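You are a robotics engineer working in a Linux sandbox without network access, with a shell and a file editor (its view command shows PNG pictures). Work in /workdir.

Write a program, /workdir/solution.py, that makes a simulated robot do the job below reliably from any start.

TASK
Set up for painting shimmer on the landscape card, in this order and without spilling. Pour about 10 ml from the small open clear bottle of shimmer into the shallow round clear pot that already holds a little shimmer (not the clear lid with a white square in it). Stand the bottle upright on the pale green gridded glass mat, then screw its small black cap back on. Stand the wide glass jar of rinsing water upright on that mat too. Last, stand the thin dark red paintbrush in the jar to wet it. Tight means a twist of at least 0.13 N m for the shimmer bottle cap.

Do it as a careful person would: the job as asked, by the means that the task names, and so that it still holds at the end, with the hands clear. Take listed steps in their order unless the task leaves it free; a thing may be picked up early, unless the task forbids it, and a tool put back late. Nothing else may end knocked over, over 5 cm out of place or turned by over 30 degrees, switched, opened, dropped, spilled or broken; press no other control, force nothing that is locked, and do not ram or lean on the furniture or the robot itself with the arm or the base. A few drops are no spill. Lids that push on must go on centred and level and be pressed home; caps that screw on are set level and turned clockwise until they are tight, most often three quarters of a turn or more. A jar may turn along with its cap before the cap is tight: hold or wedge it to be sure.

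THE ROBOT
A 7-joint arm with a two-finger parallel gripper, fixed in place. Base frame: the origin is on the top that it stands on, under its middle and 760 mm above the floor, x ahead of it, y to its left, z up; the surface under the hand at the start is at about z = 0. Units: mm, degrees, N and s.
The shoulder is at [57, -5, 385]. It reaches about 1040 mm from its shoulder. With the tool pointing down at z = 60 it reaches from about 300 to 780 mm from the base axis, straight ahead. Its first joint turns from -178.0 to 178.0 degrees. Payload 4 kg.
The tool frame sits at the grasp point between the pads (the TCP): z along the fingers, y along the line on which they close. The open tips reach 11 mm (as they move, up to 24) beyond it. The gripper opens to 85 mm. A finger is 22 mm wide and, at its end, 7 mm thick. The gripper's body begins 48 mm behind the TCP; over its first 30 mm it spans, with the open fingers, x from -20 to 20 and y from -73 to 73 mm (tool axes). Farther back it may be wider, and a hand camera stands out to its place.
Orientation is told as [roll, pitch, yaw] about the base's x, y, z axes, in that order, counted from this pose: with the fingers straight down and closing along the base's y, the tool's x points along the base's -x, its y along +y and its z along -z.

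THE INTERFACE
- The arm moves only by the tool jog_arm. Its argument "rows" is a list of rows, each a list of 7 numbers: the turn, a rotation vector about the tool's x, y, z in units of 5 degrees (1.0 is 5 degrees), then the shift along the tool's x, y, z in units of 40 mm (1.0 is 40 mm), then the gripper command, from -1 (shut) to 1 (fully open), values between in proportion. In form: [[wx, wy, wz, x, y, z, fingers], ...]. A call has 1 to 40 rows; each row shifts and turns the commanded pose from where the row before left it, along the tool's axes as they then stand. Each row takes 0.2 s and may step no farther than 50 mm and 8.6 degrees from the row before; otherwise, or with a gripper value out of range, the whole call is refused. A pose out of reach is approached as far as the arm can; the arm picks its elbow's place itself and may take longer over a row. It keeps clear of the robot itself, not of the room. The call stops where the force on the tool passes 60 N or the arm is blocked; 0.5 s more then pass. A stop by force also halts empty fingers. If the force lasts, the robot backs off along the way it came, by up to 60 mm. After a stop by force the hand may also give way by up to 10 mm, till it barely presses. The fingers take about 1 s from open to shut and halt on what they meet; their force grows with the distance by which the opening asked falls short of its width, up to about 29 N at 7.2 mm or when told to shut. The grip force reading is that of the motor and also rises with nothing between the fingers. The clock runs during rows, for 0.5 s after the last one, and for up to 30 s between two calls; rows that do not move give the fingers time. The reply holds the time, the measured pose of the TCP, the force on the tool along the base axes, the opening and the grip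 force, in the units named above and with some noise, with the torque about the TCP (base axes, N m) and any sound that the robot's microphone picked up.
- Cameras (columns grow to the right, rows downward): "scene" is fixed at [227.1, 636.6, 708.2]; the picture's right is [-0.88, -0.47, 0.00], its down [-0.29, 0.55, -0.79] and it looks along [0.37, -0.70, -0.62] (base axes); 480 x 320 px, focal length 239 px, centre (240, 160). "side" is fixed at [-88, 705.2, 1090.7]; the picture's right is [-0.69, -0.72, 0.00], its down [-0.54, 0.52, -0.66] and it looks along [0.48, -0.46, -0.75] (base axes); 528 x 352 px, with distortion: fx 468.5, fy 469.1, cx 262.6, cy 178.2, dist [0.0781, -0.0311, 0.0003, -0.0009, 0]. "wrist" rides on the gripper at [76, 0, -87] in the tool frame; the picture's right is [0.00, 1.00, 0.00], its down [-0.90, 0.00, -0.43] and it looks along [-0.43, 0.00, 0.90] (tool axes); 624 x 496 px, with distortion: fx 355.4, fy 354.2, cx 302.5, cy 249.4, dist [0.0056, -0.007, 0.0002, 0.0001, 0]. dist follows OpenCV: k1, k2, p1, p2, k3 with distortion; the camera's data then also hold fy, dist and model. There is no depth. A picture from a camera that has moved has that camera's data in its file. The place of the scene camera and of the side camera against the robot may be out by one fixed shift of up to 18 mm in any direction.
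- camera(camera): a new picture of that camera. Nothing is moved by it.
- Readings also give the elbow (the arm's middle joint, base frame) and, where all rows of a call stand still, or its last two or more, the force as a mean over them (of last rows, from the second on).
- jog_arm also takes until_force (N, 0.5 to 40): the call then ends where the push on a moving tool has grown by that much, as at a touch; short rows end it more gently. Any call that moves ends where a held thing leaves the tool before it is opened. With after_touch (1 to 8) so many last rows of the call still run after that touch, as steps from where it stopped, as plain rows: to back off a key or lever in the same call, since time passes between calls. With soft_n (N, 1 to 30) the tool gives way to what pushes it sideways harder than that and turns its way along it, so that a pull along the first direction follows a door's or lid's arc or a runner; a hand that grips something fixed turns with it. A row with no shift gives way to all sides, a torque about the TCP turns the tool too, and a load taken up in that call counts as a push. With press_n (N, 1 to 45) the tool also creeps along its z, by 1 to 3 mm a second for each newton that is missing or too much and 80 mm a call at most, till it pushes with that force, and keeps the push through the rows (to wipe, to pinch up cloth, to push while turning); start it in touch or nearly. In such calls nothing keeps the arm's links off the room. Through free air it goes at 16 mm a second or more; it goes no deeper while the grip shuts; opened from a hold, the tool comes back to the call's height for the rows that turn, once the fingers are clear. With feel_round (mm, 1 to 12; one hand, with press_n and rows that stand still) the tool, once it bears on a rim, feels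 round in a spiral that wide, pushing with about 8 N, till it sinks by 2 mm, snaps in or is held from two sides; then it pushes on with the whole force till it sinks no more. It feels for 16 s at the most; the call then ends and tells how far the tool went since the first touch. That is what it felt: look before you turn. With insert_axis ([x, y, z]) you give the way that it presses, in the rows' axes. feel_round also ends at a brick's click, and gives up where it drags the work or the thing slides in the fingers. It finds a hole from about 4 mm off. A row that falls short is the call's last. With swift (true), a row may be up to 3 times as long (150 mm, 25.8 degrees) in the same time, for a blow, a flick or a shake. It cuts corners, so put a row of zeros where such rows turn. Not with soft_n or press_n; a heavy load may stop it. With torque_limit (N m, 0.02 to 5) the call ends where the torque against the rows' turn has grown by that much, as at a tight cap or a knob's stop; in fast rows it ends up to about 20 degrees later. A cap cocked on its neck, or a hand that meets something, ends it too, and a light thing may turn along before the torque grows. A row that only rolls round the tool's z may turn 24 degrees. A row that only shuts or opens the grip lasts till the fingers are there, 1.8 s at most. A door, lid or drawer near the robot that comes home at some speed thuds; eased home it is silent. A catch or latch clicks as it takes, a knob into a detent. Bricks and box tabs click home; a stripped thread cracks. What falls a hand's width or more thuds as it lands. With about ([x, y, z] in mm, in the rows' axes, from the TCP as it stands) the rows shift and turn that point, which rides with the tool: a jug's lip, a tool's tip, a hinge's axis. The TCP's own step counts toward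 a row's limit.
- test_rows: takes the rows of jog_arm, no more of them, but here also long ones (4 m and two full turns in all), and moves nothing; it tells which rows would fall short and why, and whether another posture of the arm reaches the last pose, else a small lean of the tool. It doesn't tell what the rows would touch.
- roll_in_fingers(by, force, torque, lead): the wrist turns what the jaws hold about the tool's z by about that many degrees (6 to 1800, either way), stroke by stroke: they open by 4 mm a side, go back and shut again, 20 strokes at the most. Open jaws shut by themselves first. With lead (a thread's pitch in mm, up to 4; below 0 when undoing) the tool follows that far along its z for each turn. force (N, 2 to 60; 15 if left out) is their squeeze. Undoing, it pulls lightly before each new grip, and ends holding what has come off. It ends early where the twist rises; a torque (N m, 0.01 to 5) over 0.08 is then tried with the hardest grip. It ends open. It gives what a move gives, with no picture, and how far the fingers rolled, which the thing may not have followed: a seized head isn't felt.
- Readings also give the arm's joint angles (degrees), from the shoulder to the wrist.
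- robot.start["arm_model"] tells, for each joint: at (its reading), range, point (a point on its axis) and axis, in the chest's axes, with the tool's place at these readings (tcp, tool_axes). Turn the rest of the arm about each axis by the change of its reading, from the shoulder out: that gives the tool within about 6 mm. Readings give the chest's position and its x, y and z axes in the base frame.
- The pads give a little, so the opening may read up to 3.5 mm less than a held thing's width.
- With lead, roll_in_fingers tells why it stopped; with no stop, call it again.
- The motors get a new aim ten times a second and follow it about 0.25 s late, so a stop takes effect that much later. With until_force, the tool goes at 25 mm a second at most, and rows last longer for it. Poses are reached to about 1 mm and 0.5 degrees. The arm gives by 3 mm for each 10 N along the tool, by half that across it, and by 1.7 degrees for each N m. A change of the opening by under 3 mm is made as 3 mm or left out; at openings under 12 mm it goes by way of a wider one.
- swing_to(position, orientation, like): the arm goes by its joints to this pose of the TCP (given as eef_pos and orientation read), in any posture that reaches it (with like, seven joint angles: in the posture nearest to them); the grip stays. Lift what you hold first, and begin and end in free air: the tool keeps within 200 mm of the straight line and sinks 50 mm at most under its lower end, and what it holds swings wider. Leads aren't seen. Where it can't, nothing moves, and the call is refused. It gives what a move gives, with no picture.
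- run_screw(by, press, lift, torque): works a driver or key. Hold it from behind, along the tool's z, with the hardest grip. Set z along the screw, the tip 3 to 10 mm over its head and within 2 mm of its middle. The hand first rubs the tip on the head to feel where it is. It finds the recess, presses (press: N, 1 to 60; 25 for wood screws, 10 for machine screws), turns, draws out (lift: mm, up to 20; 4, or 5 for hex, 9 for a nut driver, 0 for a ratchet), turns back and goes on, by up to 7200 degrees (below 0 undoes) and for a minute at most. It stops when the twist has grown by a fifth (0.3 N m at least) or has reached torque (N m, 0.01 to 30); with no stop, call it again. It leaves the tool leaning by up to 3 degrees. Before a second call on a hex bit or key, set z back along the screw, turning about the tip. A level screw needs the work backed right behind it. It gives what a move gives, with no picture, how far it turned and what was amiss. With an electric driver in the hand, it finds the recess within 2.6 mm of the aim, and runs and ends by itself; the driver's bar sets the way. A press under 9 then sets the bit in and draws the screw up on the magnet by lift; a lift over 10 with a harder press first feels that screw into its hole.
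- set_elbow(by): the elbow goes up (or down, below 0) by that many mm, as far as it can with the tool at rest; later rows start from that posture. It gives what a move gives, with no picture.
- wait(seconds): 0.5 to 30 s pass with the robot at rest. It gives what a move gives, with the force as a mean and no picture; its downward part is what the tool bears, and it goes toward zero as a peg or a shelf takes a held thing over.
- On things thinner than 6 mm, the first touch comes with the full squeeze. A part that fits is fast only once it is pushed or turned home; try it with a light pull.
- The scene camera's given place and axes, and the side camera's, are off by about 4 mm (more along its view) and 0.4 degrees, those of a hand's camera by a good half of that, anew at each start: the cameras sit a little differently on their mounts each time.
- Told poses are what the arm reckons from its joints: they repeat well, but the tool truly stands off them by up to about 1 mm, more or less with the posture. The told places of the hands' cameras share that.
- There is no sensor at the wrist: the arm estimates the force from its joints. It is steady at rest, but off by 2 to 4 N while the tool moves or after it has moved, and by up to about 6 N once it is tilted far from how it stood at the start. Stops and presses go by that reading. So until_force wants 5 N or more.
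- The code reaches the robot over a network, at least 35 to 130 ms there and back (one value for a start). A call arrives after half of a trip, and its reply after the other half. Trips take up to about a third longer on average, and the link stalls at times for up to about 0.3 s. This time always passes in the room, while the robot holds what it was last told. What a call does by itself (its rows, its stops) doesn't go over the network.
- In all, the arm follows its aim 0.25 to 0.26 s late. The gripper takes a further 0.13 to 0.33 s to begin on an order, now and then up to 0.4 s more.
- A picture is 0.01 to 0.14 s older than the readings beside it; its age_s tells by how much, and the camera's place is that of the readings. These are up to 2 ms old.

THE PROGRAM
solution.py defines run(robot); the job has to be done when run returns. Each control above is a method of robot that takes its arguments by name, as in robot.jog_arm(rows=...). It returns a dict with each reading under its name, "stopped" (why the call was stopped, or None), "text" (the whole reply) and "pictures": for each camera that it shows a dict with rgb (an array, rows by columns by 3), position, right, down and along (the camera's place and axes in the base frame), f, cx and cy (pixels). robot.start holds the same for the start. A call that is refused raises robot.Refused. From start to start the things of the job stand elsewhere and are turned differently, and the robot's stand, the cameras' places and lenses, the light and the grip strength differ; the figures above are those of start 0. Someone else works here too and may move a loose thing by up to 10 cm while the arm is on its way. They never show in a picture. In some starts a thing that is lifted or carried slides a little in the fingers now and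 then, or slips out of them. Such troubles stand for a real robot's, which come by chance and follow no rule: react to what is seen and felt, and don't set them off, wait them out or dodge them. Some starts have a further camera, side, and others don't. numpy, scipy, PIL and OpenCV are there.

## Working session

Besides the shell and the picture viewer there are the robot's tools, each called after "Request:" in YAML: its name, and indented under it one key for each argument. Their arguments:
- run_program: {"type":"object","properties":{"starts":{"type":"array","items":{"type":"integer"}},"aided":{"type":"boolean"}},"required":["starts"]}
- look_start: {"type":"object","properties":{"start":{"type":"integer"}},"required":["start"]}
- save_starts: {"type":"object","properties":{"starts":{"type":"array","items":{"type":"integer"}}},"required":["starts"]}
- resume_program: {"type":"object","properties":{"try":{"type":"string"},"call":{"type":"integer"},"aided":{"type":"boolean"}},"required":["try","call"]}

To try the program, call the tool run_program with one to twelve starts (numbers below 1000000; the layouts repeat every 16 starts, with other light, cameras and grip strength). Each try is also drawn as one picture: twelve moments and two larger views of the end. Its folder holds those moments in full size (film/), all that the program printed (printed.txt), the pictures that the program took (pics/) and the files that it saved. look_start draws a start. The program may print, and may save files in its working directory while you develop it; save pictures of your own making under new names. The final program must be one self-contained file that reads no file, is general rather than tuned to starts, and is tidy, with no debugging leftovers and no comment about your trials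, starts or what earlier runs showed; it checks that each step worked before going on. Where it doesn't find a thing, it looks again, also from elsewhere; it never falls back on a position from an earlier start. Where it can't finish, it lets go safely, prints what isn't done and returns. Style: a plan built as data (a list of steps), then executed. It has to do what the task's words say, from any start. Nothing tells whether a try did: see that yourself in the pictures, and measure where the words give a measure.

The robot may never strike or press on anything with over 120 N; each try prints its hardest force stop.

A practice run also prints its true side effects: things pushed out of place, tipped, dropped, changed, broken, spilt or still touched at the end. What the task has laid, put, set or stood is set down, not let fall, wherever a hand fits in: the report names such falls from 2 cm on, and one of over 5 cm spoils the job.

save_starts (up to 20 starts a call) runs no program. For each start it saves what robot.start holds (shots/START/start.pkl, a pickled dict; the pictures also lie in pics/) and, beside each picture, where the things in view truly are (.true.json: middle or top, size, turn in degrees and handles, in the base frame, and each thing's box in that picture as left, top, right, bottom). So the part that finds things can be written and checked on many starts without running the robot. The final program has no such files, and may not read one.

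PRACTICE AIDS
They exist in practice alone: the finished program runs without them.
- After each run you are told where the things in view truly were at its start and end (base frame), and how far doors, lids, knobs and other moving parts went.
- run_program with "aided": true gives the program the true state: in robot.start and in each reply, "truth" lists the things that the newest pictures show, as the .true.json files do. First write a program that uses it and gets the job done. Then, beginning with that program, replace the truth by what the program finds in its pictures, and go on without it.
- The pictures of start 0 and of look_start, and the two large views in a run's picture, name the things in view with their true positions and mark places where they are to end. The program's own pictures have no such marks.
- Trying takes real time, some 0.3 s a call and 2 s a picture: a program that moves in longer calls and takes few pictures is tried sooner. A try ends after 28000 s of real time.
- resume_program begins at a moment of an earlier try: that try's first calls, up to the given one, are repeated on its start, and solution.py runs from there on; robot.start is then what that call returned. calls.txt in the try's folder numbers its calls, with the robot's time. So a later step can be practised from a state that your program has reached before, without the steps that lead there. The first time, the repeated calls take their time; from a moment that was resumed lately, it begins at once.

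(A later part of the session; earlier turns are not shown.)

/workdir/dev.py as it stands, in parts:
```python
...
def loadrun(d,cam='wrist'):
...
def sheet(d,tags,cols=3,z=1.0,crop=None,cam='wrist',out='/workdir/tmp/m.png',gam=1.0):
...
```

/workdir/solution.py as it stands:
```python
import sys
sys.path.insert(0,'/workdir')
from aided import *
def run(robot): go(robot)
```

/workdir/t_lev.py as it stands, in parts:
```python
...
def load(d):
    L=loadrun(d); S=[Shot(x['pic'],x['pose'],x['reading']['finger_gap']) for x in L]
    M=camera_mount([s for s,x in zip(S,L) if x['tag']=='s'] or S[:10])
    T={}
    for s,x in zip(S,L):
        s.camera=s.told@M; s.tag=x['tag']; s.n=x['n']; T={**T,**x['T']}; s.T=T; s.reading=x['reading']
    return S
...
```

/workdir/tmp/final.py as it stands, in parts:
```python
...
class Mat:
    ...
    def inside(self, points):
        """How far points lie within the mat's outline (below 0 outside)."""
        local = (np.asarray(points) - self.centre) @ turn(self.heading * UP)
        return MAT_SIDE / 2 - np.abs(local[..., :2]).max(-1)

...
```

```bash
cd /workdir && cat dev.py | head -90; ls runs | tail -30; cat runs/029_start0/trace.txt | tail -60; tail -25 runs/029_start0/log.txt | cut -c1-220
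```

```text
"development helpers: loads src parts, logs calls, saves pictures"
import glob,pickle,time,sys,os
for _f in sorted(glob.glob('/workdir/src/*.py')): exec(compile(open(_f).read(),_f,'exec'),globals())
class Spy:
    def __init__(s,robot,verbose=True):
        s._r=robot; s.start=robot.start; s.Refused=robot.Refused; s.n=0; s.last=robot.start; s.verbose=verbose; s.tag=''; s.truth={}
        s.note(robot.start)
    def note(s,l):
        s.now={t['name']:t for t in l.get('truth') or []}; s.truth.update(s.now)
    def __getattr__(s,name):
        def f(**k):
            try: l=getattr(s._r,name)(**k)
            except s.Refused as e: print('  REFUSED',name,np.round(k.get('like',[])),str(e)[:200]); raise
            s.n+=1; s.note(l)
            if name=='camera':
                c=k['camera']; pic=dict(l['pictures'][c]); pic.pop('rgb')
                pickle.dump(dict(pic=pic,reading={a:b for a,b in s.last.items() if a in('eef_pos','orientation','finger_gap','time','joint angles')},truth=l.get('truth'),tag=s.tag),open(f'{s.n:03d}_{c}.pkl','wb'))
                if s.verbose: print(f'#{s.n} camera {c} {s.tag}')
            elif 'eef_pos' in l:
                s.last=l
                extra=[x for x in l['text'].split('\n') if not x.startswith(('time','eef','orient','wrist_f','moment','finger_gap','grip_f','joint','elbow','chest'))]
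                if s.verbose: print(f'#{s.n}',name,{a:b for a,b in k.items() if a not in('rows','position','orientation','like')} or '',len(k.get('rows',[])),'t',l['time'],l['eef_pos'],l['orientation'],'F',l['wrist_force'],'M',l['moment'],'gap',l['finger_gap'],l['grip_force'],'q',[round(x) for x in l['joint angles']],*extra)
            elif s.verbose and 'in reach' not in l['text'][:24]: print(f'#{s.n}',name,l['text'][:300])
            return l
        return f
    def pic(s,tag,cam='wrist'):
        s.tag=tag; l=s.camera(camera=cam); s.tag=''; return l
    def at(s,name):
        t=s.truth[name]; return np.array([*t['centre'][:2],t['foot_top_z'][0]],float)
    def show(s,*names):
        for n in names:
            t=s.truth.get(n); print('   TRUTH',n,t and (t['centre'],t['yaw'],t['tilt'],t['foot_top_z'],{k:v for k,v in t.items() if k not in('name','centre','size','yaw','tilt','foot_top_z')}))
def loadrun(d,cam='wrist'):
    out=[]
    pngs=sorted(glob.glob(f'{d}/pics/*_{cam}.png'),key=lambda f:int(os.path.basename(f).split('_')[0]))
    pk=sorted(glob.glob(f'{d}/*_{cam}.pkl')); pngs=pngs[len(pngs)-len(pk):]
    for f,png in zip(pk,pngs):
        x=pickle.load(open(f,'rb')); x['n']=int(os.path.basename(f).split('_')[0])
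        x['pic']['rgb']=cv2.imread(png)[...,::-1].copy()
        r=x['reading']; x['pose']=frame(r['eef_pos'],Rotation.from_euler('xyz',r['orientation'],degrees=True).as_matrix()@FINGERS_DOWN)
        x['T']={t['name']:t for t in x['truth'] or []}
        out.append(x)
    return out

def sheet(d,tags,cols=3,z=1.0,crop=None,cam='wrist',out='/workdir/tmp/m.png',gam=1.0):
    from mont import mont
    if os.path.exists(out): os.remove(out)
    L=loadrun(d,cam); ims=[]
    for t in tags:
        for x in L:
            if x['tag']==t or x['n']==t:
                i=x['pic']['rgb'][...,::-1]
                if crop: i=i[crop[1]:crop[3],crop[0]:crop[2]]
                i=cv2.resize((255*(i/255.)**gam).astype(np.uint8),None,fx=z,fy=z,interpolation=cv2.INTER_CUBIC if z>=1 else cv2.INTER_AREA)
                cv2.putText(i,f"{x['n']} {x['tag']}",(4,14),0,.5,(0,255,255)); ims.append(i)
    mont(ims,out,cols)
def crops(d,tags,name,half=45,out='/workdir/tmp/m.png',cols=4,px=440,gam=0.8,dz=0,show=True):
    "crops round a true thing, scaled alike"
    from cam0 import View as V
    from mont import mont
    ims=[]
    for x in loadrun(d) if isinstance(d,str) else d:
        if (tags is None or x['tag'] in tags or x['n'] in tags) and name in x['T']:
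            v=V(x['pic']); c=np.array(x['T'][name]['centre'])+dz*UP; w=unit(c-v.o); rt=unit(np.cross(w,UP)) if abs(w[2])<.97 else v.A[0]; dn=np.cross(w,rt)
            a,b=np.meshgrid(np.linspace(-half,half,px),np.linspace(-half,half,px))
            i=(255*(v.sample(c+a[...,None]*rt+b[...,None]*dn)/255.)**gam).astype(np.uint8)[...,::-1].copy()
            cv2.putText(i,f"{x['n']} {x['tag']}",(4,14),0,.5,(0,255,255)); ims.append(i)
    if show: mont(ims,out,cols)
    return ims
025_start1
025_start10
025_start11
025_start12
025_start14
025_start2
025_start3
025_start4
025_start5
025_start6
025_start7
026_start12
026_start6
026_start7
027_start12
027_start6
027_start7
028_start4
029_start0
029_start1
029_start12
029_start13
029_start15
029_start2
029_start3
029_start4
029_start5
029_start7
029_start8
029_start9
Traceback (most recent call last):
  File "/workdir/src/g_steps.py", line 313, in perform
    action(job)
    ~~~~~~^^^^^
  File "/workdir/src/g_steps.py", line 249, in stand_jar
    self.set_down(self.stands(jar, jar.foot))
    ~~~~~~~~~~~~~^^^^^^^^^^^^^^^^^^^^^^^^^^^^
  File "/workdir/src/f_job.py", line 305, in set_down
    self.let_go()
    ~~~~~~~~~~~^^
  File "/workdir/src/f_job.py", line 313, in let_go
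    self.arm.move(backed(self.arm.pose, STANDOFF), step=15)
    ~~~~~~~~~~~~~^^^^^^^^^^^^^^^^^^^^^^^^^^^^^^^^^^^^^^^^^^
  File "/workdir/src/a_geometry.py", line 294, in move
    raise Setback(f"the arm did not get through ({stopped or 'out of reach'})")
dev.Setback: the arm did not get through (out of reach)
Traceback (most recent call last):
  File "/workdir/src/g_steps.py", line 313, in perform
    action(job)
    ~~~~~~^^^^^
  File "/workdir/src/g_steps.py", line 249, in stand_jar
    self.set_down(self.stands(jar, jar.foot))
    ~~~~~~~~~~~~~^^^^^^^^^^^^^^^^^^^^^^^^^^^^
  File "/workdir/src/f_job.py", line 305, in set_down
    self.let_go()
    ~~~~~~~~~~~^^
  File "/workdir/src/f_job.py", line 313, in let_go
    self.arm.move(backed(self.arm.pose, STANDOFF), step=15)
    ~~~~~~~~~~~~~^^^^^^^^^^^^^^^^^^^^^^^^^^^^^^^^^^^^^^^^^^
  File "/workdir/src/a_geometry.py", line 294, in move
    raise Setback(f"the arm did not get through ({stopped or 'out of reach'})")
dev.Setback: the arm did not get through (out of reach)

During handling of the above exception, another exception occurred:

Traceback (most recent call last):
  File "/workdir/aided.py", line 51, in go
    try: perform(J,step,done)
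         ~~~~~~~^^^^^^^^^^^^^
  File "/workdir/src/g_steps.py", line 316, in perform
    job.recover()
    ~~~~~~~~~~~^^
  File "/workdir/aided.py", line 29, in recover
    traceback.print_exc(file=open('trace.txt','a')); dump(self,f'state_setback{self.robot.n}.pkl'); return super().recover()
                                                                                                           ~~~~~~~~~~~~~~~^^
  File "/workdir/src/f_job.py", line 329, in recover
    self.let_go()
    ~~~~~~~~~~~^^
  File "/workdir/src/f_job.py", line 313, in let_go
    self.arm.move(backed(self.arm.pose, STANDOFF), step=15)
    ~~~~~~~~~~~~~^^^^^^^^^^^^^^^^^^^^^^^^^^^^^^^^^^^^^^^^^^
  File "/workdir/src/a_geometry.py", line 294, in move
    raise Setback(f"the arm did not get through ({stopped or 'out of reach'})")
dev.Setback: the arm did not get through (out of reach)
#196 jog_arm  14 t 407.4 [660.5, 313.9, 118.5] [-0.4, 51.0, -78.2] F [-1.9, -2.5, 2.7] M [-0.01, 0.01, -0.05] gap 85.1 0.1 q [-13, 91, -73, 51, 28, 62, 85]
#197 camera wrist stand_jar/jar:close_views
#198 jog_arm  11 t 410.3 [366.3, 364.9, 365.0] [-0.2, 50.7, -78.3] F [0.3, -3.4, 2.0] M [0.2, 0.11, -0.16] gap 85.1 0.1 q [-28, 53, -85, 111, 17, 32, 51]
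#199 swing_to  0 t 415.7 [631.2, 237.6, 363.8] [-0.3, 50.9, -153.4] F [3.3, -0.7, 3.3] M [0.01, 1.07, 0.11] gap 85.1 0.0 q [-27, 45, -75, 111, -74, -38, 99]
#201 jog_arm  9 t 418.4 [511.7, 384.5, 117.6] [0.4, 50.8, -152.7] F [3.7, -1.3, 3.5] M [0.07, 0.92, 0.2] gap 85.1 0.0 q [11, 77, -58, 120, -34, -77, 56]
#202 camera wrist stand_jar/jar:close_views
  SPOT jar 30 ok [0.48, 0.11] [0.4 0.1]
  PLAN rinsing jar 52 s
#204 jog_arm  6 t 436.8 [582.7, 406.9, 109.9] [0.1, 47.8, -142.2] F [1.3, -4.1, 3.7] M [0.15, 0.68, 0.22] gap 85.1 0.1 q [3, 77, -58, 107, -35, -52, 76]
#205 camera wrist stand_jar:reach_for
  SPOT jar 8 ok [0.66] [ 0.6 -0.1]
#206 jog_arm  1 t 437.7 [582.4, 406.8, 109.8] [0.0, 47.8, -142.2] F [1.3, -3.8, 3.7] M [0.13, 0.69, 0.2] gap 85.1 0.0 q [3, 77, -58, 107, -35, -52, 76] mean force: [1.42, -3.89, 3.68]
#207 jog_arm  2 t 438.7 [617.8, 434.5, 69.0] [0.2, 47.8, -141.7] F [1.0, -0.1, 2.0] M [-0.05, 0.54, -0.02] gap 85.1 0.0 q [6, 82, -56, 96, -34, -47, 79]
#208 jog_arm {'until_force': 10} 5 t 440.3 [632.2, 445.9, 52.3] [0.1, 47.8, -141.7] F [2.0, -1.3, 1.2] M [0.15, 0.51, 0.16] gap 85.1 0.2 q [7, 84, -55, 92, -33, -44, 80]
#209 jog_arm  1 t 442.2 [632.5, 445.5, 52.5] [0.0, 47.9, -141.8] F [2.2, -1.9, 1.4] M [0.18, 0.52, 0.21] gap 69.5 28.4 q [7, 84, -55, 92, -33, -44, 80] mean force: [2.15, -1.63, 1.4]
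#212 jog_arm  4 t 449.3 [632.1, 444.7, 72.7] [0.1, 47.8, -141.8] F [3.7, -0.8, -2.6] M [0.2, 0.68, -0.03] gap 69.5 28.5 q [7, 82, -56, 93, -36, -44, 81]
#213 jog_arm  34 t 456.7 [532.9, 113.8, 140.4] [-0.4, 47.9, 177.9] F [2.6, -0.5, 0.4] M [0.12, 1.03, -0.25] gap 69.5 28.3 q [-14, 73, -59, 138, -41, -89, 43] mean force: [3.05, -0.82, 0.55]
#214 jog_arm {'until_force': 6} 33 t 463.4 [534.4, 114.0, 57.7] [-0.3, 48.0, 178.0] F [3.0, -1.7, 3.7] M [0.28, 0.93, 0.05] gap 69.5 28.7 q [-12, 85, -49, 134, -28, -92, 40] stopped in row 31: the force on the tool chang
#215 jog_arm  1 t 465.0 [534.4, 114.0, 57.7] [-0.3, 48.0, 178.0] F [3.4, -1.9, 3.2] M [0.37, 0.9, 0.07] gap 85.1 0.0 q [-12, 85, -49, 134, -28, -92, 40] mean force: [3.36, -1.66, 3.3]
#216 jog_arm  6 t 467.3 [477.6, 116.9, 109.5] [0.2, 47.8, 178.1] F [5.0, 0.0, 2.0] M [0.15, 0.99, -0.29] gap 85.1 0.0 q [-12, 96, -70, 145, -35, -117, 50] out of reach, approached as far as the arm can: row 6 (row 6: joi
Setback: the arm did not get through (out of reach).
#217 wait {'seconds': 1} 0 t 468.9 [477.5, 116.9, 109.3] [0.2, 47.8, 178.2] F [5.2, 0.0, 2.0] M [0.16, 1.01, -0.3] gap 85.1 0.1 q [-12, 96, -70, 145, -35, -117, 50] mean force: [5.03, -0.08, 1.95]
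#218 jog_arm  1 t 469.7 [477.5, 116.9, 109.3] [0.2, 47.8, 178.2] F [5.1, -0.1, 2.1] M [0.16, 1.01, -0.29] gap 85.1 0.1 q [-12, 96, -70, 145, -35, -117, 50] mean force: [5.03, -0.08, 1.95]
#219 jog_arm  6 t 470.5 [476.0, 117.9, 111.2] [0.2, 47.8, 178.2] F [4.8, 0.1, 0.9] M [0.18, 0.83, -0.36] gap 85.1 0.1 q [-12, 96, -70, 145, -36, -118, 50] out of reach, approached as far as the arm can: row 1 (row 1: joi
survey #32 69s; pour #126 244s; stand_bottle #126 0s; seat_cap #152 46s; screw_cap #194 70s; Setback: the arm did not get through (out of reach).; FAILED stand the jar on the mat #219 Setback('the arm did not get through
```

```bash
cd /workdir && grep -n -E "SPOT jar|Setback|PLAN rinsing|reach_for" runs/029_start3/log.txt | tail -40 | cut -c1-200; grep -B1 "stand_jar:reach_for" runs/029_start3/log.txt | cut -c1-200 | head -4
```

```text
28:  SPOT jar 600 ok [0.63, 0.16] [-0.5  1.5]
41:#46 camera wrist pour:reach_for
87:#85 camera wrist seat_cap:reach_for
163:  SPOT jar 30 ok [0.5, 0.15] [-0.5  1.8]
164:  PLAN rinsing jar 6 s
168:#154 camera wrist stand_jar:reach_for
169:  SPOT jar 8 MISS [0.24] [-0.5  1.8]
170:Setback: the rinsing jar is no longer in its place.
181:  SPOT jar 30 ok [0.48, 0.15] [-0.5  1.5]
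182:  PLAN rinsing jar 11 s
186:#171 camera wrist stand_jar:reach_for
187:  SPOT jar 8 MISS [0.22] [-0.5  1.5]
188:Setback: the rinsing jar is no longer in its place.
199:  SPOT jar 30 ok [0.52, 0.15] [-0.2  1.8]
200:  PLAN rinsing jar 8 s
204:#188 camera wrist stand_jar:reach_for
205:  SPOT jar 8 MISS [0.22] [-0.2  1.8]
206:Setback: the rinsing jar is no longer in its place.
217:  SPOT jar 30 ok [0.51, 0.12] [-0.5  1.8]
218:  PLAN rinsing jar 7 s
222:#205 camera wrist stand_jar:reach_for
223:  SPOT jar 8 MISS [0.22] [-0.5  1.8]
224:Setback: the rinsing jar is no longer in its place.
235:  SPOT jar 30 ok [0.5, 0.16] [-0.5  1.8]
236:  PLAN rinsing jar 6 s
240:#222 camera wrist stand_jar:reach_for
241:  SPOT jar 8 MISS [0.23] [-0.5  1.8]
242:Setback: the rinsing jar is no longer in its place.
253:  SPOT jar 30 ok [0.49, 0.15] [-0.2  1.5]
254:  PLAN rinsing jar 7 s
258:#239 camera wrist stand_jar:reach_for
259:  SPOT jar 8 MISS [0.23] [-0.2  1.5]
260:Setback: the rinsing jar is no longer in its place.
271:  SPOT jar 30 ok [0.5, 0.15] [-0.5  1.8]
272:  PLAN rinsing jar 5 s
276:#256 camera wrist stand_jar:reach_for
277:  SPOT jar 8 MISS [0.22] [-0.5  1.8]
278:Setback: the rinsing jar is no longer in its place.
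289:  SPOT jar 30 ok [0.48, 0.16] [-0.5  1.2]
290:survey #34 79s; pour #77 162s; stand_bottle #77 0s; seat_cap #103 41s; screw_cap #143 68s; Setback: the rinsing jar is no longer in its place.; Setback: the rinsing jar is no longer in its place.;
#153 jog_arm  10 t 309.4 [324.3, 695.9, 122.5] [0.1, -35.1, 111.5] F [0.9, 0.6, -0.6] M [-0.38, 0.1, 0.03] gap 85.1 0.0 q [63, 64, 10, 65, -58, 44, -87]
#154 camera wrist stand_jar:reach_for
--
#170 jog_arm  10 t 351.5 [324.3, 696.3, 123.4] [0.1, -35.1, 111.5] F [0.0, 1.7, -0.1] M [-0.28, -0.04, 0.01] gap 85.1 0.1 q [57, 64, -3, 64, -44, 38, -94]
```

```bash
cd /workdir && python -c "
from dev import *
L=loadrun('runs/029_start3')
ns=[x['n'] for x in L if x['tag']=='stand_jar:reach_for']
print(ns)
sheet('runs/029_start3',ns[:1]+[x['n'] for x in L if x['tag'].startswith('stand_jar/jar')][:1],cols=2)
"
```

```text
[154, 171, 188, 205, 222, 239, 256]
```

View /workdir/tmp/m.png

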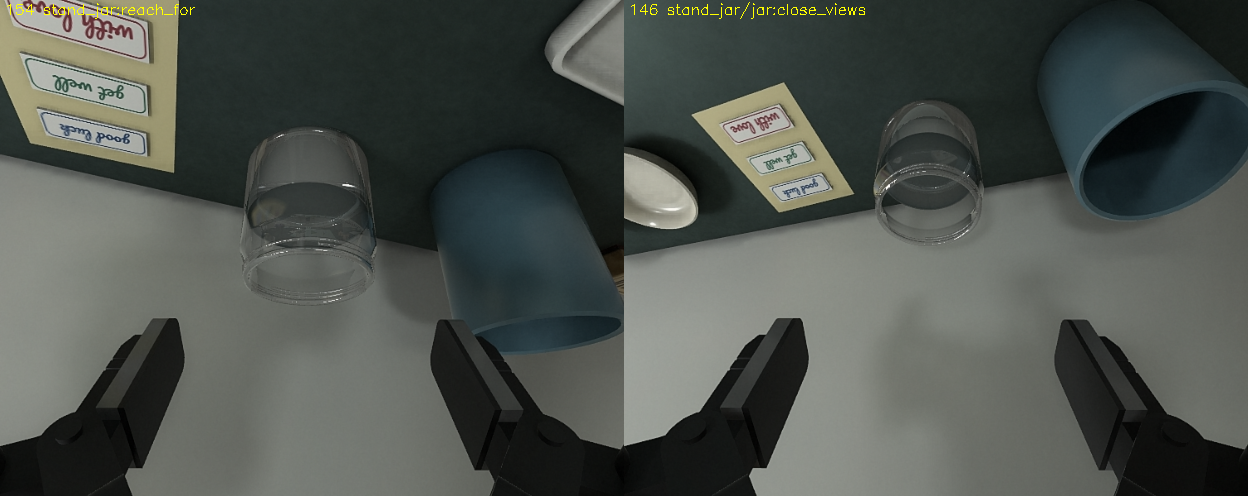

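```bash
cd /workdir && sed -n '/pour:reach_for/,$p' runs/029_start12/log.txt | sed -E 's/ q \[[^]]*\]//; s/ M \[[^]]*\]//; s/mean force.*//' | cut -c1-210 | head -75
```

```text
#44 camera wrist pour:reach_for
  SPOT bottle 8 ok [1.12] [ 0.1 -0.1]
#45 jog_arm  1 t 68.5 [473.8, 569.7, 80.4] [0.1, 54.9, -50.6] F [0.2, -2.4, -2.2] gap 65.2 0.1 
#46 jog_arm  2 t 69.5 [442.8, 607.1, 46.3] [0.0, 54.9, -50.6] F [1.0, -0.2, -2.2] gap 65.2 0.1
#47 jog_arm {'until_force': 10} 6 t 71.3 [428.8, 623.4, 32.0] [0.1, 54.9, -50.6] F [1.5, -0.2, -1.9] gap 65.2 0.1
#48 jog_arm  1 t 73.4 [429.1, 623.2, 32.2] [0.1, 54.9, -50.6] F [1.6, -0.1, -1.9] gap 36.5 38.4 
#49 camera wrist pour:pour
  HELD shimmer bottle [ 0.1 -0.2  0.1] 0 0
#51 jog_arm  7 t 77.3 [430.0, 622.9, 68.6] [0.1, 54.9, -50.5] F [-1.1, 0.6, -4.9] gap 36.5 38.0
#52 jog_arm  23 t 82.5 [491.6, 401.7, 67.9] [-0.1, 55.0, -70.9] F [-0.3, -0.9, -4.8] gap 36.0 38.6 
#53 jog_arm  2 t 83.4 [491.7, 401.6, 51.8] [-0.2, 55.0, -70.9] F [-0.4, -2.6, -2.9] gap 36.0 37.9
#54 camera wrist pour:bring
  HELD shimmer bottle [-8.4  0.4  6.5] 1 0
  NOTE bring shimmer pot 0.8
  SPOT pot 130.0 ok [0.74, 0.26] [-0.4 -0.6]
#55 camera wrist pour:check_grip
  HELD shimmer bottle [-8.4  0.4  6.5] 1 0
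Setback: the bottle has slid in the fingers.
#56 wait {'seconds': 1} 0 t 85.5 [491.6, 401.6, 51.9] [-0.2, 55.0, -70.9] F [-0.4, -2.4, -3.1] gap 36.0 37.7 
#57 jog_arm  2 t 86.6 [491.2, 401.6, 58.0] [-0.1, 55.0, -70.8] F [-1.4, -2.3, -5.9] gap 36.0 38.0
#59 jog_arm  3 t 88.1 [491.3, 401.7, 73.9] [-0.1, 55.0, -70.8] F [-1.5, -2.9, -3.7] gap 36.0 38.0
#60 jog_arm  23 t 93.3 [428.6, 624.3, 72.5] [0.1, 55.1, -50.7] F [0.3, -1.1, -3.5] gap 36.0 37.4 
#61 jog_arm {'until_force': 6} 19 t 96.4 [429.8, 623.7, 42.8] [0.1, 55.0, -50.8] F [-0.5, -0.8, -0.5] gap 36.0 37.9 stopped in row 13: the force on the tool changed by as much as was asked; the commanded pose n
#62 jog_arm  1 t 97.7 [429.3, 623.3, 42.8] [0.1, 55.0, -50.8] F [0.1, -0.9, -1.3] gap 64.8 0.1 
#63 jog_arm  6 t 99.5 [472.9, 568.7, 91.9] [0.1, 55.1, -50.8] F [-0.6, -0.1, -0.8] gap 64.8 0.0
#64 jog_arm  1 t 100.8 [473.4, 568.5, 91.7] [0.1, 55.1, -50.8] F [-0.5, -0.7, -0.4] gap 84.8 0.0 
#66 jog_arm  16 t 104.6 [384.0, 609.5, 170.0] [0.2, -25.4, 18.0] F [-0.8, -3.3, -3.1] gap 84.8 0.1
#67 camera wrist pour/bottle:close_views
#69 jog_arm  15 t 108.5 [452.2, 581.1, 169.6] [0.1, -25.4, 117.8] F [-1.1, -0.9, -2.5] gap 84.8 0.0
#70 camera wrist pour/bottle:close_views
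  SPOT bottle 30 ok [0.88] [0.7 0.1]
  NOTE level 34.91 poured -0.08
  PLAN shimmer bottle 6 s
#71 jog_arm  9 t 118.0 [213.8, 430.3, 280.4] [0.1, -25.4, 117.8] F [-1.8, -2.0, -5.7] gap 84.8 0.1
#72 swing_to  0 t 124.9 [114.3, 509.6, 383.0] [0.1, 54.9, -50.5] F [-1.7, -2.6, -3.5] gap 84.8 0.1
#74 jog_arm  14 t 128.5 [473.9, 570.9, 79.6] [-0.1, 55.0, -50.7] F [-0.7, -1.6, -2.5] gap 84.8 0.1
#75 camera wrist pour:reach_for
  SPOT bottle 8 ok [1.14] [-0.3 -0.4]
#76 jog_arm  1 t 129.9 [473.7, 571.0, 79.5] [-0.1, 55.0, -50.7] F [-0.4, -1.6, -2.6] gap 64.8 0.0 
#77 jog_arm  2 t 131.6 [443.0, 607.3, 46.1] [-0.1, 55.0, -50.7] F [-0.4, -0.9, -1.6] gap 64.8 0.1
#78 jog_arm {'until_force': 10} 6 t 133.3 [429.0, 623.0, 31.2] [-0.2, 54.9, -50.7] F [-1.1, -2.0, -2.4] gap 64.8 0.0
#79 jog_arm  1 t 135.4 [429.2, 622.9, 32.2] [-0.2, 55.0, -50.7] F [-0.8, -1.6, -2.1] gap 36.0 38.2 
#80 camera wrist pour:pour
  HELD shimmer bottle [0.1 0.6 0.1] 0 0
#82 jog_arm  7 t 139.0 [429.6, 623.1, 68.1] [-0.1, 55.0, -50.7] F [-0.9, 0.7, -1.5] gap 36.0 38.5
#83 jog_arm  23 t 144.1 [492.8, 401.2, 67.9] [-0.3, 55.0, -70.8] F [0.3, -1.3, -3.9] gap 35.2 37.5 
#84 jog_arm  2 t 145.1 [492.5, 403.5, 61.2] [-0.2, 55.1, -70.6] F [-3.0, -3.0, 12.6] gap 35.2 37.7
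Setback: the arm did not get through (out of reach).
#85 wait {'seconds': 1} 0 t 146.6 [492.9, 403.5, 61.2] [-0.1, 55.1, -70.6] F [-2.2, -2.9, 12.4] gap 35.2 37.9 
#86 jog_arm  2 t 147.6 [493.0, 403.3, 61.3] [0.0, 55.2, -70.5] F [-0.2, -0.8, 2.2] gap 35.2 38.3
#88 jog_arm  2 t 148.9 [492.8, 400.8, 69.7] [-0.3, 54.9, -70.8] F [-0.8, -1.4, -4.8] gap 35.2 37.4
#89 jog_arm  23 t 154.1 [429.2, 623.2, 73.5] [0.2, 55.2, -50.5] F [-1.8, -0.5, -1.7] gap 35.2 36.7 
#90 jog_arm {'until_force': 6} 19 t 155.2 [429.4, 623.6, 62.4] [0.2, 55.3, -50.4] F [-1.0, -0.5, -1.2] gap 23.2 0.9 stopped in row 4: the held thing left the tool; the commanded pose is now the measured one
#91 jog_arm  1 t 156.9 [429.2, 623.7, 62.3] [0.2, 55.3, -50.4] F [-1.1, -0.9, -0.9] gap 65.2 0.0 
#92 jog_arm  6 t 159.4 [472.0, 570.7, 109.3] [0.2, 55.3, -50.4] F [0.0, -1.1, -1.2] gap 65.2 0.0
#93 jog_arm  1 t 160.8 [473.1, 570.3, 110.4] [0.2, 55.3, -50.5] F [-1.1, -2.2, -1.4] gap 85.2 0.1 
#95 jog_arm  16 t 164.7 [383.2, 609.6, 169.9] [-0.1, -25.3, 18.2] F [-2.5, -1.4, -2.7] gap 85.2 0.0
#96 camera wrist pour/bottle:close_views
#98 jog_arm  17 t 168.9 [491.9, 505.3, 101.6] [0.0, 50.8, -61.8] F [-1.2, -1.6, -3.3] gap 85.2 0.1
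#99 camera wrist pour/bottle:close_views
  SPOT bottle 30 MISS [0.18] [-38.2  25.4]
  SPOT bottle 130.0 MISS [0.48, 0.36] [-38.2  25.4]
#101 jog_arm  13 t 172.5 [394.2, 631.3, 232.0] [-0.1, -9.2, -10.5] F [-1.7, -0.8, 1.3] gap 85.2 0.0
#102 camera wrist pour/bottle:views
#104 jog_arm  10 t 175.2 [515.4, 518.7, 191.0] [0.1, 34.8, -50.5] F [-0.4, -0.2, -2.2] gap 85.2 0.1
#105 camera wrist pour/bottle:views
  SPOT bottle 260.0 ok [0.68, 0.49] [ -70.2 -183.8]
#107 jog_arm  13 t 178.6 [348.1, 410.4, 174.6] [0.1, -25.3, 5.6] F [-3.5, -2.0, -2.2] gap 85.2 0.1
#108 camera wrist pour/bottle:close_views
#110 jog_arm  17 t 182.7 [432.3, 285.8, 106.9] [0.0, 50.8, -74.3] F [-1.0, -2.8, -1.8] gap 85.2 0.0
#111 camera wrist pour/bottle:close_views
  SPOT bottle 30 MISS [0.36, 0.29] [ -70.2 -183.8]
  SPOT bottle 130.0 MISS [0.38, 0.36] [ -70.2 -183.8]
#112 jog_arm  12 t 186.7 [210.9, 545.5, 362.7] [0.0, 50.7, -74.4] F [-0.5, -2.9, -2.9] gap 85.2 0.0
#113 swing_to  0 t 195.4 [300.9, 356.6, 254.4] [0.0, -9.4, 59.4] F [-0.3, -1.6, -1.4] gap 85.2 0.1
```

```bash
cd /workdir && ls runs | grep -E "^02[0-4]" | tr '\n' ' '; tail -32 runs/021_start4/log.txt | sed -E 's/ q \[[^]]*\]//; s/mean force.*//' | cut -c1-260
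```

```text
020_start0 020_start1 020_start2 020_start4 021_start10 021_start11 021_start12 021_start13 021_start14 021_start15 021_start4 021_start5 021_start6 021_start7 021_start8 021_start9 022_start10 023_start4 024_start4 #107 jog_arm  1 t 232.7 [423.2, 430.9, 95.9] [0.2, -0.1, 49.1] F [1.6, -0.3, 1.0] M [-0.19, 0.13, -0.05] gap 25.2 42.9 
#108 jog_arm {'press_n': 12} 31 t 239.6 [424.4, 431.3, 95.5] [0.2, 0.2, -100.7] F [1.5, 0.5, 12.1] M [-0.02, -0.06, -0.12] gap 25.2 42.1
#109 jog_arm {'press_n': 1} 6 t 241.4 [424.1, 431.3, 95.7] [0.2, 0.1, -100.8] F [1.5, -1.0, 0.8] M [0.1, -0.02, -0.05] gap 25.2 42.6 
  NOTE cap turned 65.60070969126747
#110 jog_arm  1 t 242.6 [424.1, 431.2, 95.6] [0.2, 0.1, -100.8] F [1.5, -1.0, 0.4] M [0.1, 0.0, -0.05] gap 45.1 0.0 
#111 jog_arm  3 t 243.8 [423.7, 430.4, 117.7] [0.2, 0.1, -100.8] F [0.5, 0.9, 0.5] M [-0.15, 0.0, -0.12] gap 45.1 0.1
#112 jog_arm  21 t 248.6 [423.7, 430.5, 117.3] [0.0, -0.4, 65.4] F [0.9, 0.9, 1.6] M [-0.22, 0.0, -0.05] gap 45.1 0.1
#113 camera wrist screw_cap:screw_cap
#114 jog_arm  1 t 250.2 [423.7, 430.6, 117.3] [0.0, -0.3, 65.3] F [1.0, 0.9, 1.6] M [-0.23, 0.0, -0.04] gap 4.3 0.0 
#115 jog_arm {'until_force': 6.0} 6 t 252.1 [423.7, 431.2, 106.4] [0.0, -0.2, 65.3] F [1.1, -0.7, 2.1] M [-0.08, -0.01, -0.01] gap 0.0 1.2 stopped in row 6: the force on the tool changed by as much as was asked; the commanded pose now lies on the row's line, a
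  NOTE cap top 101.4
#116 jog_arm {'press_n': 20} 6 t 253.9 [423.9, 430.7, 105.8] [0.1, -0.5, 65.3] F [2.1, -0.2, 20.8] M [-0.17, 0.0, 0.05] gap 0.0 32.5 
#117 jog_arm {'press_n': 38} 6 t 255.7 [424.0, 430.7, 105.4] [-0.1, -0.3, 65.2] F [1.2, 0.4, 39.0] M [-0.08, -0.1, 0.06] gap 0.0 33.0 
#118 camera wrist screw_cap:screw_cap
#119 jog_arm {'press_n': 38} 16 t 259.6 [423.1, 431.2, 105.3] [0.1, -0.4, 25.7] F [0.7, -0.2, 38.6] M [-0.18, 0.18, 0.24] gap 0.0 32.7
#120 camera wrist screw_cap:screw_cap
#121 jog_arm {'press_n': 38} 16 t 263.5 [423.7, 432.0, 105.3] [0.2, 0.0, -14.1] F [-0.2, -1.0, 37.9] M [0.12, 0.02, 0.16] gap 0.0 32.8
#122 camera wrist screw_cap:screw_cap
#123 jog_arm {'press_n': 20} 6 t 265.4 [423.7, 432.0, 105.5] [0.0, -0.1, -14.5] F [1.2, -0.7, 19.7] M [0.05, 0.02, -0.05] gap 0.0 33.0 
#124 jog_arm {'press_n': 1} 6 t 267.2 [423.9, 432.0, 106.2] [0.1, -0.1, -14.5] F [0.5, 0.2, 0.3] M [-0.12, 0.06, -0.07] gap 0.0 32.8 
#125 jog_arm  2 t 268.0 [424.4, 431.4, 115.4] [0.5, 0.0, -14.5] F [2.1, -0.5, -0.4] M [0.05, 0.16, -0.11] gap 4.1 0.0 stopped in row 2: the held thing left the tool; the commanded pose is now the measured one
#126 jog_arm  3 t 269.4 [424.2, 429.8, 200.6] [0.5, -0.1, -14.5] F [1.6, 1.0, -0.8] M [-0.26, 0.09, -0.1] gap 4.1 0.0
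#127 jog_arm  1 t 271.4 [424.0, 430.0, 200.3] [0.5, -0.1, -14.4] F [1.6, 1.1, -0.8] M [-0.26, 0.09, -0.1] gap 85.2 0.0 
#128 jog_arm  7 t 273.5 [375.7, 419.0, 174.6] [-0.2, -25.3, 14.6] F [1.5, 2.0, 1.0] M [-0.38, 0.23, -0.14] gap 85.2 0.0
#129 camera wrist screw_cap/bottle:close_views
#130 jog_arm  9 t 276.9 [401.0, 386.9, 173.5] [0.2, -25.5, 64.6] F [1.8, 1.0, 1.1] M [-0.4, 0.2, 0.08] gap 85.2 0.1
#131 camera wrist screw_cap/bottle:close_views
#132 jog_arm  6 t 279.4 [277.6, 464.4, 279.4] [0.1, -25.4, 64.6] F [2.1, -0.5, 1.1] M [-0.06, 0.06, -0.12] gap 85.2 0.0
#133 swing_to  0 t 286.7 [222.3, 343.8, 249.6] [0.2, 0.1, -115.3] F [1.2, -0.2, 0.8] M [-0.04, -0.02, -0.17] gap 85.2 0.0
#134 swing_to  0 t 299.2 [221.9, 343.7, 250.0] [0.2, 0.1, -115.2] F [2.6, -0.3, 0.4] M [-0.02, 0.2, -0.29] gap 85.2 0.1
#135 swing_to  0 t 309.7 [222.1, 343.4, 249.5] [-0.3, 0.1, -115.2] F [0.3, 0.6, 1.0] M [-0.3, 0.04, -0.15] gap 85.2 0.0
survey #24 36s; pour #56 143s; stand_bottle #68 16s; screw_cap #131 117s; FAILED stand the jar on the mat #135 Setback('the arm found no way to change its posture')
```

```bash
cd /workdir && for d in 023_start4 024_start4; do echo == $d; ls runs/$d | head -30 | tr '\n' ' '; echo; head -c 1500 runs/$d/printed.txt; done; python - <<'E'
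import pickle,glob
for f in sorted(glob.glob('runs/021_start4/1[0-3]*_wrist.pkl'))+sorted(glob.glob('runs/024_start4/*_wrist.pkl'))[:8]:
    x=pickle.load(open(f,'rb')); T={t['name']:t for t in x['truth'] or []}; b=T.get('shimmer bottle'); print(f,x['tag'],b and (b['centre'],b['tilt']))
E
```

```text
== 023_start4
calls.txt film film.png printed.txt solution.py 
[ 21.  38. -66. 111. -97. -54.  86.] ok [22.3, 36.4, -62.9, 111.3, -97.7, -51.0, 86.0] None
== 024_start4
calls.txt film film.png pics printed.txt solution.py 
[276.5, 464.1, 203.7] 276.8
[('shimmer bottle', [454.0, 410.0, 24.0], 90), ('shimmer bottle cap', [440.0, 380.0, 23.0], 90)]
runs/021_start4/106_wrist.pkl screw_cap:screw_cap ([422.0, 431.0, 42.0], 0)
runs/021_start4/113_wrist.pkl screw_cap:screw_cap ([424.0, 432.0, 42.0], 0)
runs/021_start4/118_wrist.pkl screw_cap:screw_cap ([424.0, 432.0, 42.0], 0)
runs/021_start4/120_wrist.pkl screw_cap:screw_cap ([423.0, 432.0, 42.0], 0)
runs/021_start4/122_wrist.pkl screw_cap:screw_cap ([424.0, 432.0, 42.0], 0)
runs/021_start4/129_wrist.pkl screw_cap/bottle:close_views ([424.0, 432.0, 42.0], 0)
runs/021_start4/131_wrist.pkl screw_cap/bottle:close_views ([424.0, 432.0, 42.0], 0)
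```

```bash
cd /workdir && cat runs/024_start4/solution.py; tail -12 runs/024_start4/calls.txt | cut -c1-200; echo; tail -12 runs/021_start4/calls.txt | cut -c1-200; cat runs/023_start4/solution.py; tail -5 runs/023_start4/calls.txt | cut -c1-200
```

```text
def run(robot):
    print(robot.start['eef_pos'],robot.start['time'])
    r=robot.camera(camera='wrist')
    print([(t['name'],t['centre'],t['tilt']) for t in r['truth'] if 'shimmer b' in t['name']])
122 263.6 s camera
123 265.4 s jog_arm
124 267.2 s jog_arm
125 268.0 s jog_arm
126 269.4 s jog_arm
127 271.4 s jog_arm
128 273.5 s jog_arm
129 273.6 s camera
130 276.9 s jog_arm
131 277.0 s camera
132 276.8 s jog_arm
133 276.9 s camera

124 267.2 s jog_arm
125 268.0 s jog_arm
126 269.4 s jog_arm
127 271.4 s jog_arm
128 273.5 s jog_arm
129 273.6 s camera
130 276.9 s jog_arm
131 277.0 s camera
132 279.4 s jog_arm
133 286.7 s swing_to
134 299.2 s swing_to
135 309.7 s swing_to
import sys; sys.path.insert(0,'/workdir')
from aided import *
from truthlib import start
def run(robot):
    robot.start.setdefault('arm_model',start(4)['arm_model'])
    J=restore('/workdir/runs/021_start4/state_failed.pkl'); t=J.jar
    g,w=J.plan_grip(t,side_grips(t,J.desk.base,53,(35,20,48,60)),85,lambda:J.stands(t,t.foot))
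    hub=J.pilot.hub(w[0][-1]); a=Rotation.from_matrix(hub[:3,:3]@FINGERS_DOWN).as_euler('xyz',degrees=True)
    for q in w[1]:
        try:
            r=robot.swing_to(position=hub[:3,3].tolist(),orientation=a.tolist(),like=q.tolist()); print(q.round(),'ok',r['joint angles'],r['stopped']); break
        except robot.Refused as e: print(q.round(),e)
129 271.6 s camera
130 274.1 s jog_arm
131 274.2 s camera
132 276.8 s jog_arm
133 286.8 s swing_to
```

```bash
cd /workdir && cat > t_slides.py <<'E'
import glob,re,sys
import numpy as np
rows=[]
for f in sorted(glob.glob('runs/0*_start*/log.txt')):
    if int(f.split('/')[1][:3])<int(sys.argv[1]): continue
    held=None; out=[]
    for l in open(f):
        m=re.match(r'#(\d+) (\w+) (.*?) t ([\d.]+) \[([^\]]*)\] \[([^\]]*)\].*gap ([\d.]+) ([\d.]+)',l)
        if m:
            p=np.array(eval(m[5])); gap=float(m[7]); F=float(m[8])
            kind='J' if 66<gap<71.5 else 'B' if 33<gap<38.5 else None
            if held is None and kind and F>10: held=(kind,p,float(m[4]),F); last=p
            elif held and F<3:
                out.append(f"{held[0]}{last[2]-held[1][2]:+.0f}"); held=None
            last=p
        h=re.match(r'  HELD (.*?) \[([^\]]*)\] (\d+) (\d+)',l)
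        if h:
            v=np.array(h[2].split(),float)
            if np.linalg.norm(v)>3.5 and (not out or out[-1][:4]!=('('+h[1].split()[-1])[:4]): out.append(f"({h[1].split()[-1]} {v} {int(h[3])-int(h[4])})")
    print(f.split('/')[1],' '.join(out))
E
python t_slides.py 20 | sed 's/_start/s/'; python - <<'E'
import sys; sys.path.insert(0,'/workdir')
from dev import *
import json
for s in range(16):
    T={}
    for f in glob.glob(f'/workdir/shots/{s}/pics/*.true.json'):
        d=json.load(open(f)); d=d if isinstance(d,list) else d.get('things',d)
        T.update({t['name']:t for t in d})
    m=[t for n,t in T.items() if 'mat' in n and 'glass' in n] or [t for n,t in T.items() if 'mat' in n]
    if not m: print(s,list(T)); continue
    M=Mat(np.array(m[0]['centre'],float),m[0]['yaw'])
    print(s,{n.split()[-1]:int(M.inside(np.array(T[n]['centre']))) for n in ('clear shimmer pot','shimmer bottle','shimmer bottle cap','rinsing jar','fine red paintbrush') if n in T})
E
```

```text
021s10 (bottle [ 1.2 -3.4 -0.1] 0) B+5 J+6 (paintbrush [-16.2  -1.5  -0.8] -12)
021s11 B+5 J+6 (paintbrush [-14.9   0.1  -0.5] -12)
021s12 B+6 J+6 (paintbrush [-15.   -0.4   0.2] -12)
021s13 B+5 J+5 (paintbrush [-13.8  -0.5  -0.4] -12)
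021s14 B+5 J+5 (paintbrush [-14.4   0.8   0.5] -12)
021s15 B+4 J+5 (paintbrush [-14.8  -0.3  -0.4] -12)
021s4 B+5
021s5 B+5
021s6 B+5
021s7 (bottle [-4.5  0.3  5. ] 0) B+12 J+19
021s8 B+5 J+5 (paintbrush [-14.9  -0.2   0.5] -12)
021s9 B+5 J+5 (paintbrush [-15.1  -0.4   0.2] -13)
025s0 B+5 B-0
025s1 B+0 (bottle [-4.   0.2 -3.6] 3) B+2 B+0 B-0 B+4
025s10 B+4 J+7
025s11 B+26 B+0 J+5
025s12 B+5 B+0 J+5
025s14 B+4 J+5
025s2 B+5 J+5
025s3 B+5
025s4 B+5 J+5
025s5 B+5 J+5
025s6 B+5 J+5
025s7 (bottle [-6.4  0.1 -6.1] 2) B+7 B-0 J+5
026s12 B+5
026s6 B+5
026s7 B+7
027s12 B+5 (cap [-0.7 -0.  -3.5] 0)
027s6 B+5
027s7 B+5 (cap [-1.  -0.8 -3.7] 0)
029s0 B+5 B+0 J+5
029s1 B+5 J+6
029s12 (bottle [-8.4  0.4  6.5] 1) B+11 B+41
029s13 B+5 J+5
029s15 B+5 J+6
029s2 (bottle [-10.9   0.3   8.2] 1) B+14 B+5 J+6
029s3 B+5
029s4 B+5 J+5
029s5 B+5 J+5
029s7 B+5 J+15
029s8 B+5 J+5
029s9 B+5 B+0 B-0 (cap [-0.1  0.1 -4.1] 0) J+5
0 {'pot': 45, 'bottle': -80, 'jar': -244, 'paintbrush': 90}
1 {'pot': 43, 'bottle': -58, 'cap': -82, 'jar': -167, 'paintbrush': 56}
2 {'pot': 31, 'bottle': -115, 'cap': -82, 'jar': -190, 'paintbrush': 53}
3 {'pot': 53, 'bottle': -50, 'jar': -222, 'paintbrush': 87}
4 {'pot': 88, 'bottle': -119, 'jar': -106, 'paintbrush': 47}
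5 {'pot': 85, 'bottle': -158, 'jar': -209, 'paintbrush': 49}
6 {'pot': 70, 'bottle': -132, 'cap': -82, 'jar': -200, 'paintbrush': 81}
7 {'pot': 41, 'bottle': -116, 'jar': -201, 'paintbrush': 105}
8 {'pot': 28, 'bottle': -111, 'jar': -93, 'paintbrush': 64}
9 {'pot': 41, 'bottle': -43, 'jar': -178, 'paintbrush': 90}
10 {'pot': 72, 'bottle': -167, 'cap': -82, 'jar': -175, 'paintbrush': 47}
11 {'pot': 38, 'bottle': -92, 'jar': -139, 'paintbrush': 79}
12 {'pot': 45, 'bottle': -55, 'cap': -82, 'jar': -165, 'paintbrush': 18}
13 {'pot': 50, 'bottle': -57, 'cap': -82, 'jar': -182, 'paintbrush': 10}
14 {'pot': 37, 'bottle': -173, 'cap': -82, 'jar': -72, 'paintbrush': 89}
15 {'pot': 48, 'bottle': -62, 'jar': -173, 'paintbrush': 111}
```

```bash
cd /workdir && grep -h -A2 "NOTE bring" runs/029_start0/log.txt | cut -c1-120; grep -h "NOTE bring" runs/029_start*/log.txt | awk '{print $(NF-1),$NF}' | sort | tr '\n' ';'; echo; grep -H -E "NOTE (level|tilt)" runs/029_start*/log.txt | sed 's/runs.029_start//; s/.log.txt:  NOTE//' | tr '\n' ';'; cat t_plan.py
```

```text
  NOTE bring shimmer pot 0.66
  SPOT pot 130.0 ok [0.65, 0.52] [0.9 0.9]
#57 camera wrist pour:check_grip
--
  NOTE bring shimmer pot 0.57
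  SPOT pot 130.0 ok [0.51, 0.48] [126.4  47.6]
#95 jog_arm  1 t 184.0 [400.7, 247.0, 57.7] [-0.2, 54.7, 147.0] F [3.8, 1.4, 1.4] M [0.29, 0.77, -0.8] gap 36.5 29.2 q [
--
  NOTE bring shimmer pot 0.08
  SPOT pot 130.0 ok [0.56, 0.48] [ 0.9 -0.9]
#101 jog_arm  1 t 197.9 [622.5, 185.6, 52.7] [0.3, 54.8, -64.0] F [-2.2, -2.8, -1.0] M [0.22, -0.02, -0.36] gap 36.5 28.
--
  NOTE bring shimmer pot 0.64
  SPOT pot 130.0 ok [0.63, 0.53] [ 0.6 -0.1]
#105 camera wrist pour:check_grip
--
  NOTE bring shimmer bottle 0.63
  SPOT bottle 130.0 MISS [0.61, 0.19] [ 0.2 -0. ]
#145 jog_arm  5 t 301.7 [383.6, 243.3, 119.3] [-0.1, 8.0, 23.6] F [-1.2, 0.4, -0.7] M [0.16, -0.09, -0.01] gap 25.6 28.3
bottle 0.63;bottle 0.79;bottle 0.84;bottle 0.86;bottle 0.91;bottle 0.93;bottle 0.95;bottle 0.98;bottle 0.99;bottle 1.0;bottle 1.01;jar 0.97;jar 1.02;jar 1.03;jar 1.04;jar 1.04;jar 1.04;jar 1.05;jar 1.05;jar 1.05;pot 0.08;pot 0.57;pot 0.64;pot 0.66;pot 0.67;pot 0.71;pot 0.79;pot 0.79;pot 0.8;pot 0.81;pot 0.84;pot 0.85;pot 0.86;pot 0.87;pot 0.91;pot 0.94;pot 0.96;pot 0.98;
0 level 34.08 poured 0.0;0 tilt 85.54 85.3;0 level 25.11 poured 8.34;0 tilt 86.16 86.0;0 level 24.28 poured 9.11;1 level 45.0 poured 0.0;1 tilt 79.42 79.4;1 level 33.67 poured 10.53;12 level 34.83 poured 0.0;12 level 34.91 poured -0.08;13 level 36.35 poured 0.0;13 tilt 84.28 84.1;13 level 25.25 poured 10.32;15 level 45.02 poured 0.0;15 tilt 79.41 79.4;15 level 34.59 poured 9.69;2 level 38.27 poured 0.0;2 level 38.27 poured 0.0;2 tilt 83.22 82.9;2 level 29.05 poured 8.57;3 level 39.15 poured 0.0;3 tilt 82.73 82.9;3 level 28.17 poured 10.2;4 level 45.17 poured 0.0;4 tilt 79.31 79.3;4 level 34.82 poured 9.62;5 level 45.74 poured 0.0;5 tilt 78.96 78.8;5 level 34.95 poured 10.03;7 level 34.5 poured 0.0;7 tilt 85.31 85.4;7 level 25.08 poured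 8.76;8 level 42.86 poured 0.0;8 tilt 80.67 80.7;8 level 32.07 poured 10.03;9 level 34.3 poured 0.0;9 tilt 85.42 85.3;9 level 25.6 poured 8.09;9 tilt 86.12 86.3;9 level 25.18 poured 8.49;9 tilt 86.75 86.7;9 level 24.47 poured 9.14;from aided import *
np.set_printoptions(precision=0,suppress=True,linewidth=200)
Arm.manages=lambda s,x:True
def fix(J):
    for t,lk in zip(J.pilot.things,(BOTTLE,CAP,POT,JAR,None)): t.looks=lk
    J.pilot.refused=[]; J.arm.chain.limits[0,1]=112; J.level_wanted=J.level_aimed=24.; J.things=J.pilot.things[:5]; J.chart([]); return J
def state(k,st):
    for r in ('025','021'):
        f=f'runs/{r}_start{k}/state_{st}.pkl'
        if os.path.exists(f): return fix(restore(f))
JL=eval(os.environ.get('JL','(35,20,-20,48,-35,60)'))
if __name__=='__main__':
 for k in map(int,sys.argv[2].split(',')):
  out=[]
  for st,name,grips,op,goals in (('survey','bottle',functools.partial(side_grips,height=32,leans=(55,45,63)),65,lambda:J.pours()),('stand_bottle','cap',cap_grips,50,lambda:J.cap_places()),('stand_bottle','jar',functools.partial(side_grips,height=53,leans=JL),85,lambda:J.stands(J.jar,J.jar.foot)),('stand_jar','brush',brush_grips,22,lambda:J.dips())):
    if name not in sys.argv[1]: continue
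    J=(name=='jar' and (state(k,'failed') if k in(0,3) else state(k,'screw_cap'))) or state(k,st) or (name=='jar' and state(k,'survey'))
    if not J: continue
    t=getattr(J,name); t0=time.time()
    try:
        g,w=Job.plan_grip(J,t,grips(t,J.desk.base),op,goals); hand=t.pose@g; dt=time.time()-t0
        way,goal=next(J.errands(t,hand,np.linalg.inv(g),goals()))
        out.append(f"{name} {dt:.0f}s lean {np.degrees(np.arccos(-g[2,2]))*np.sign(g[0,0]):.0f} swing {wrap(t.heading-heading_of(t.foot-J.desk.base)):.0f} clear {J.pilot.clearance(route(backed(hand,85),[hand],12),op,t).min():.0f} lift {way[0][2,3]-hand[2,3]:.0f} corner {apart(way[1][:3,3],hand[:3,3]):.0f} short {apart(way[3][:3,3],way[4][:3,3]):.0f} sw{len(w[1])}")
    except Trouble as e: out.append(f'{name} {time.time()-t0:.0f}s FAIL')
  print(k,' | '.join(out),flush=True)
```

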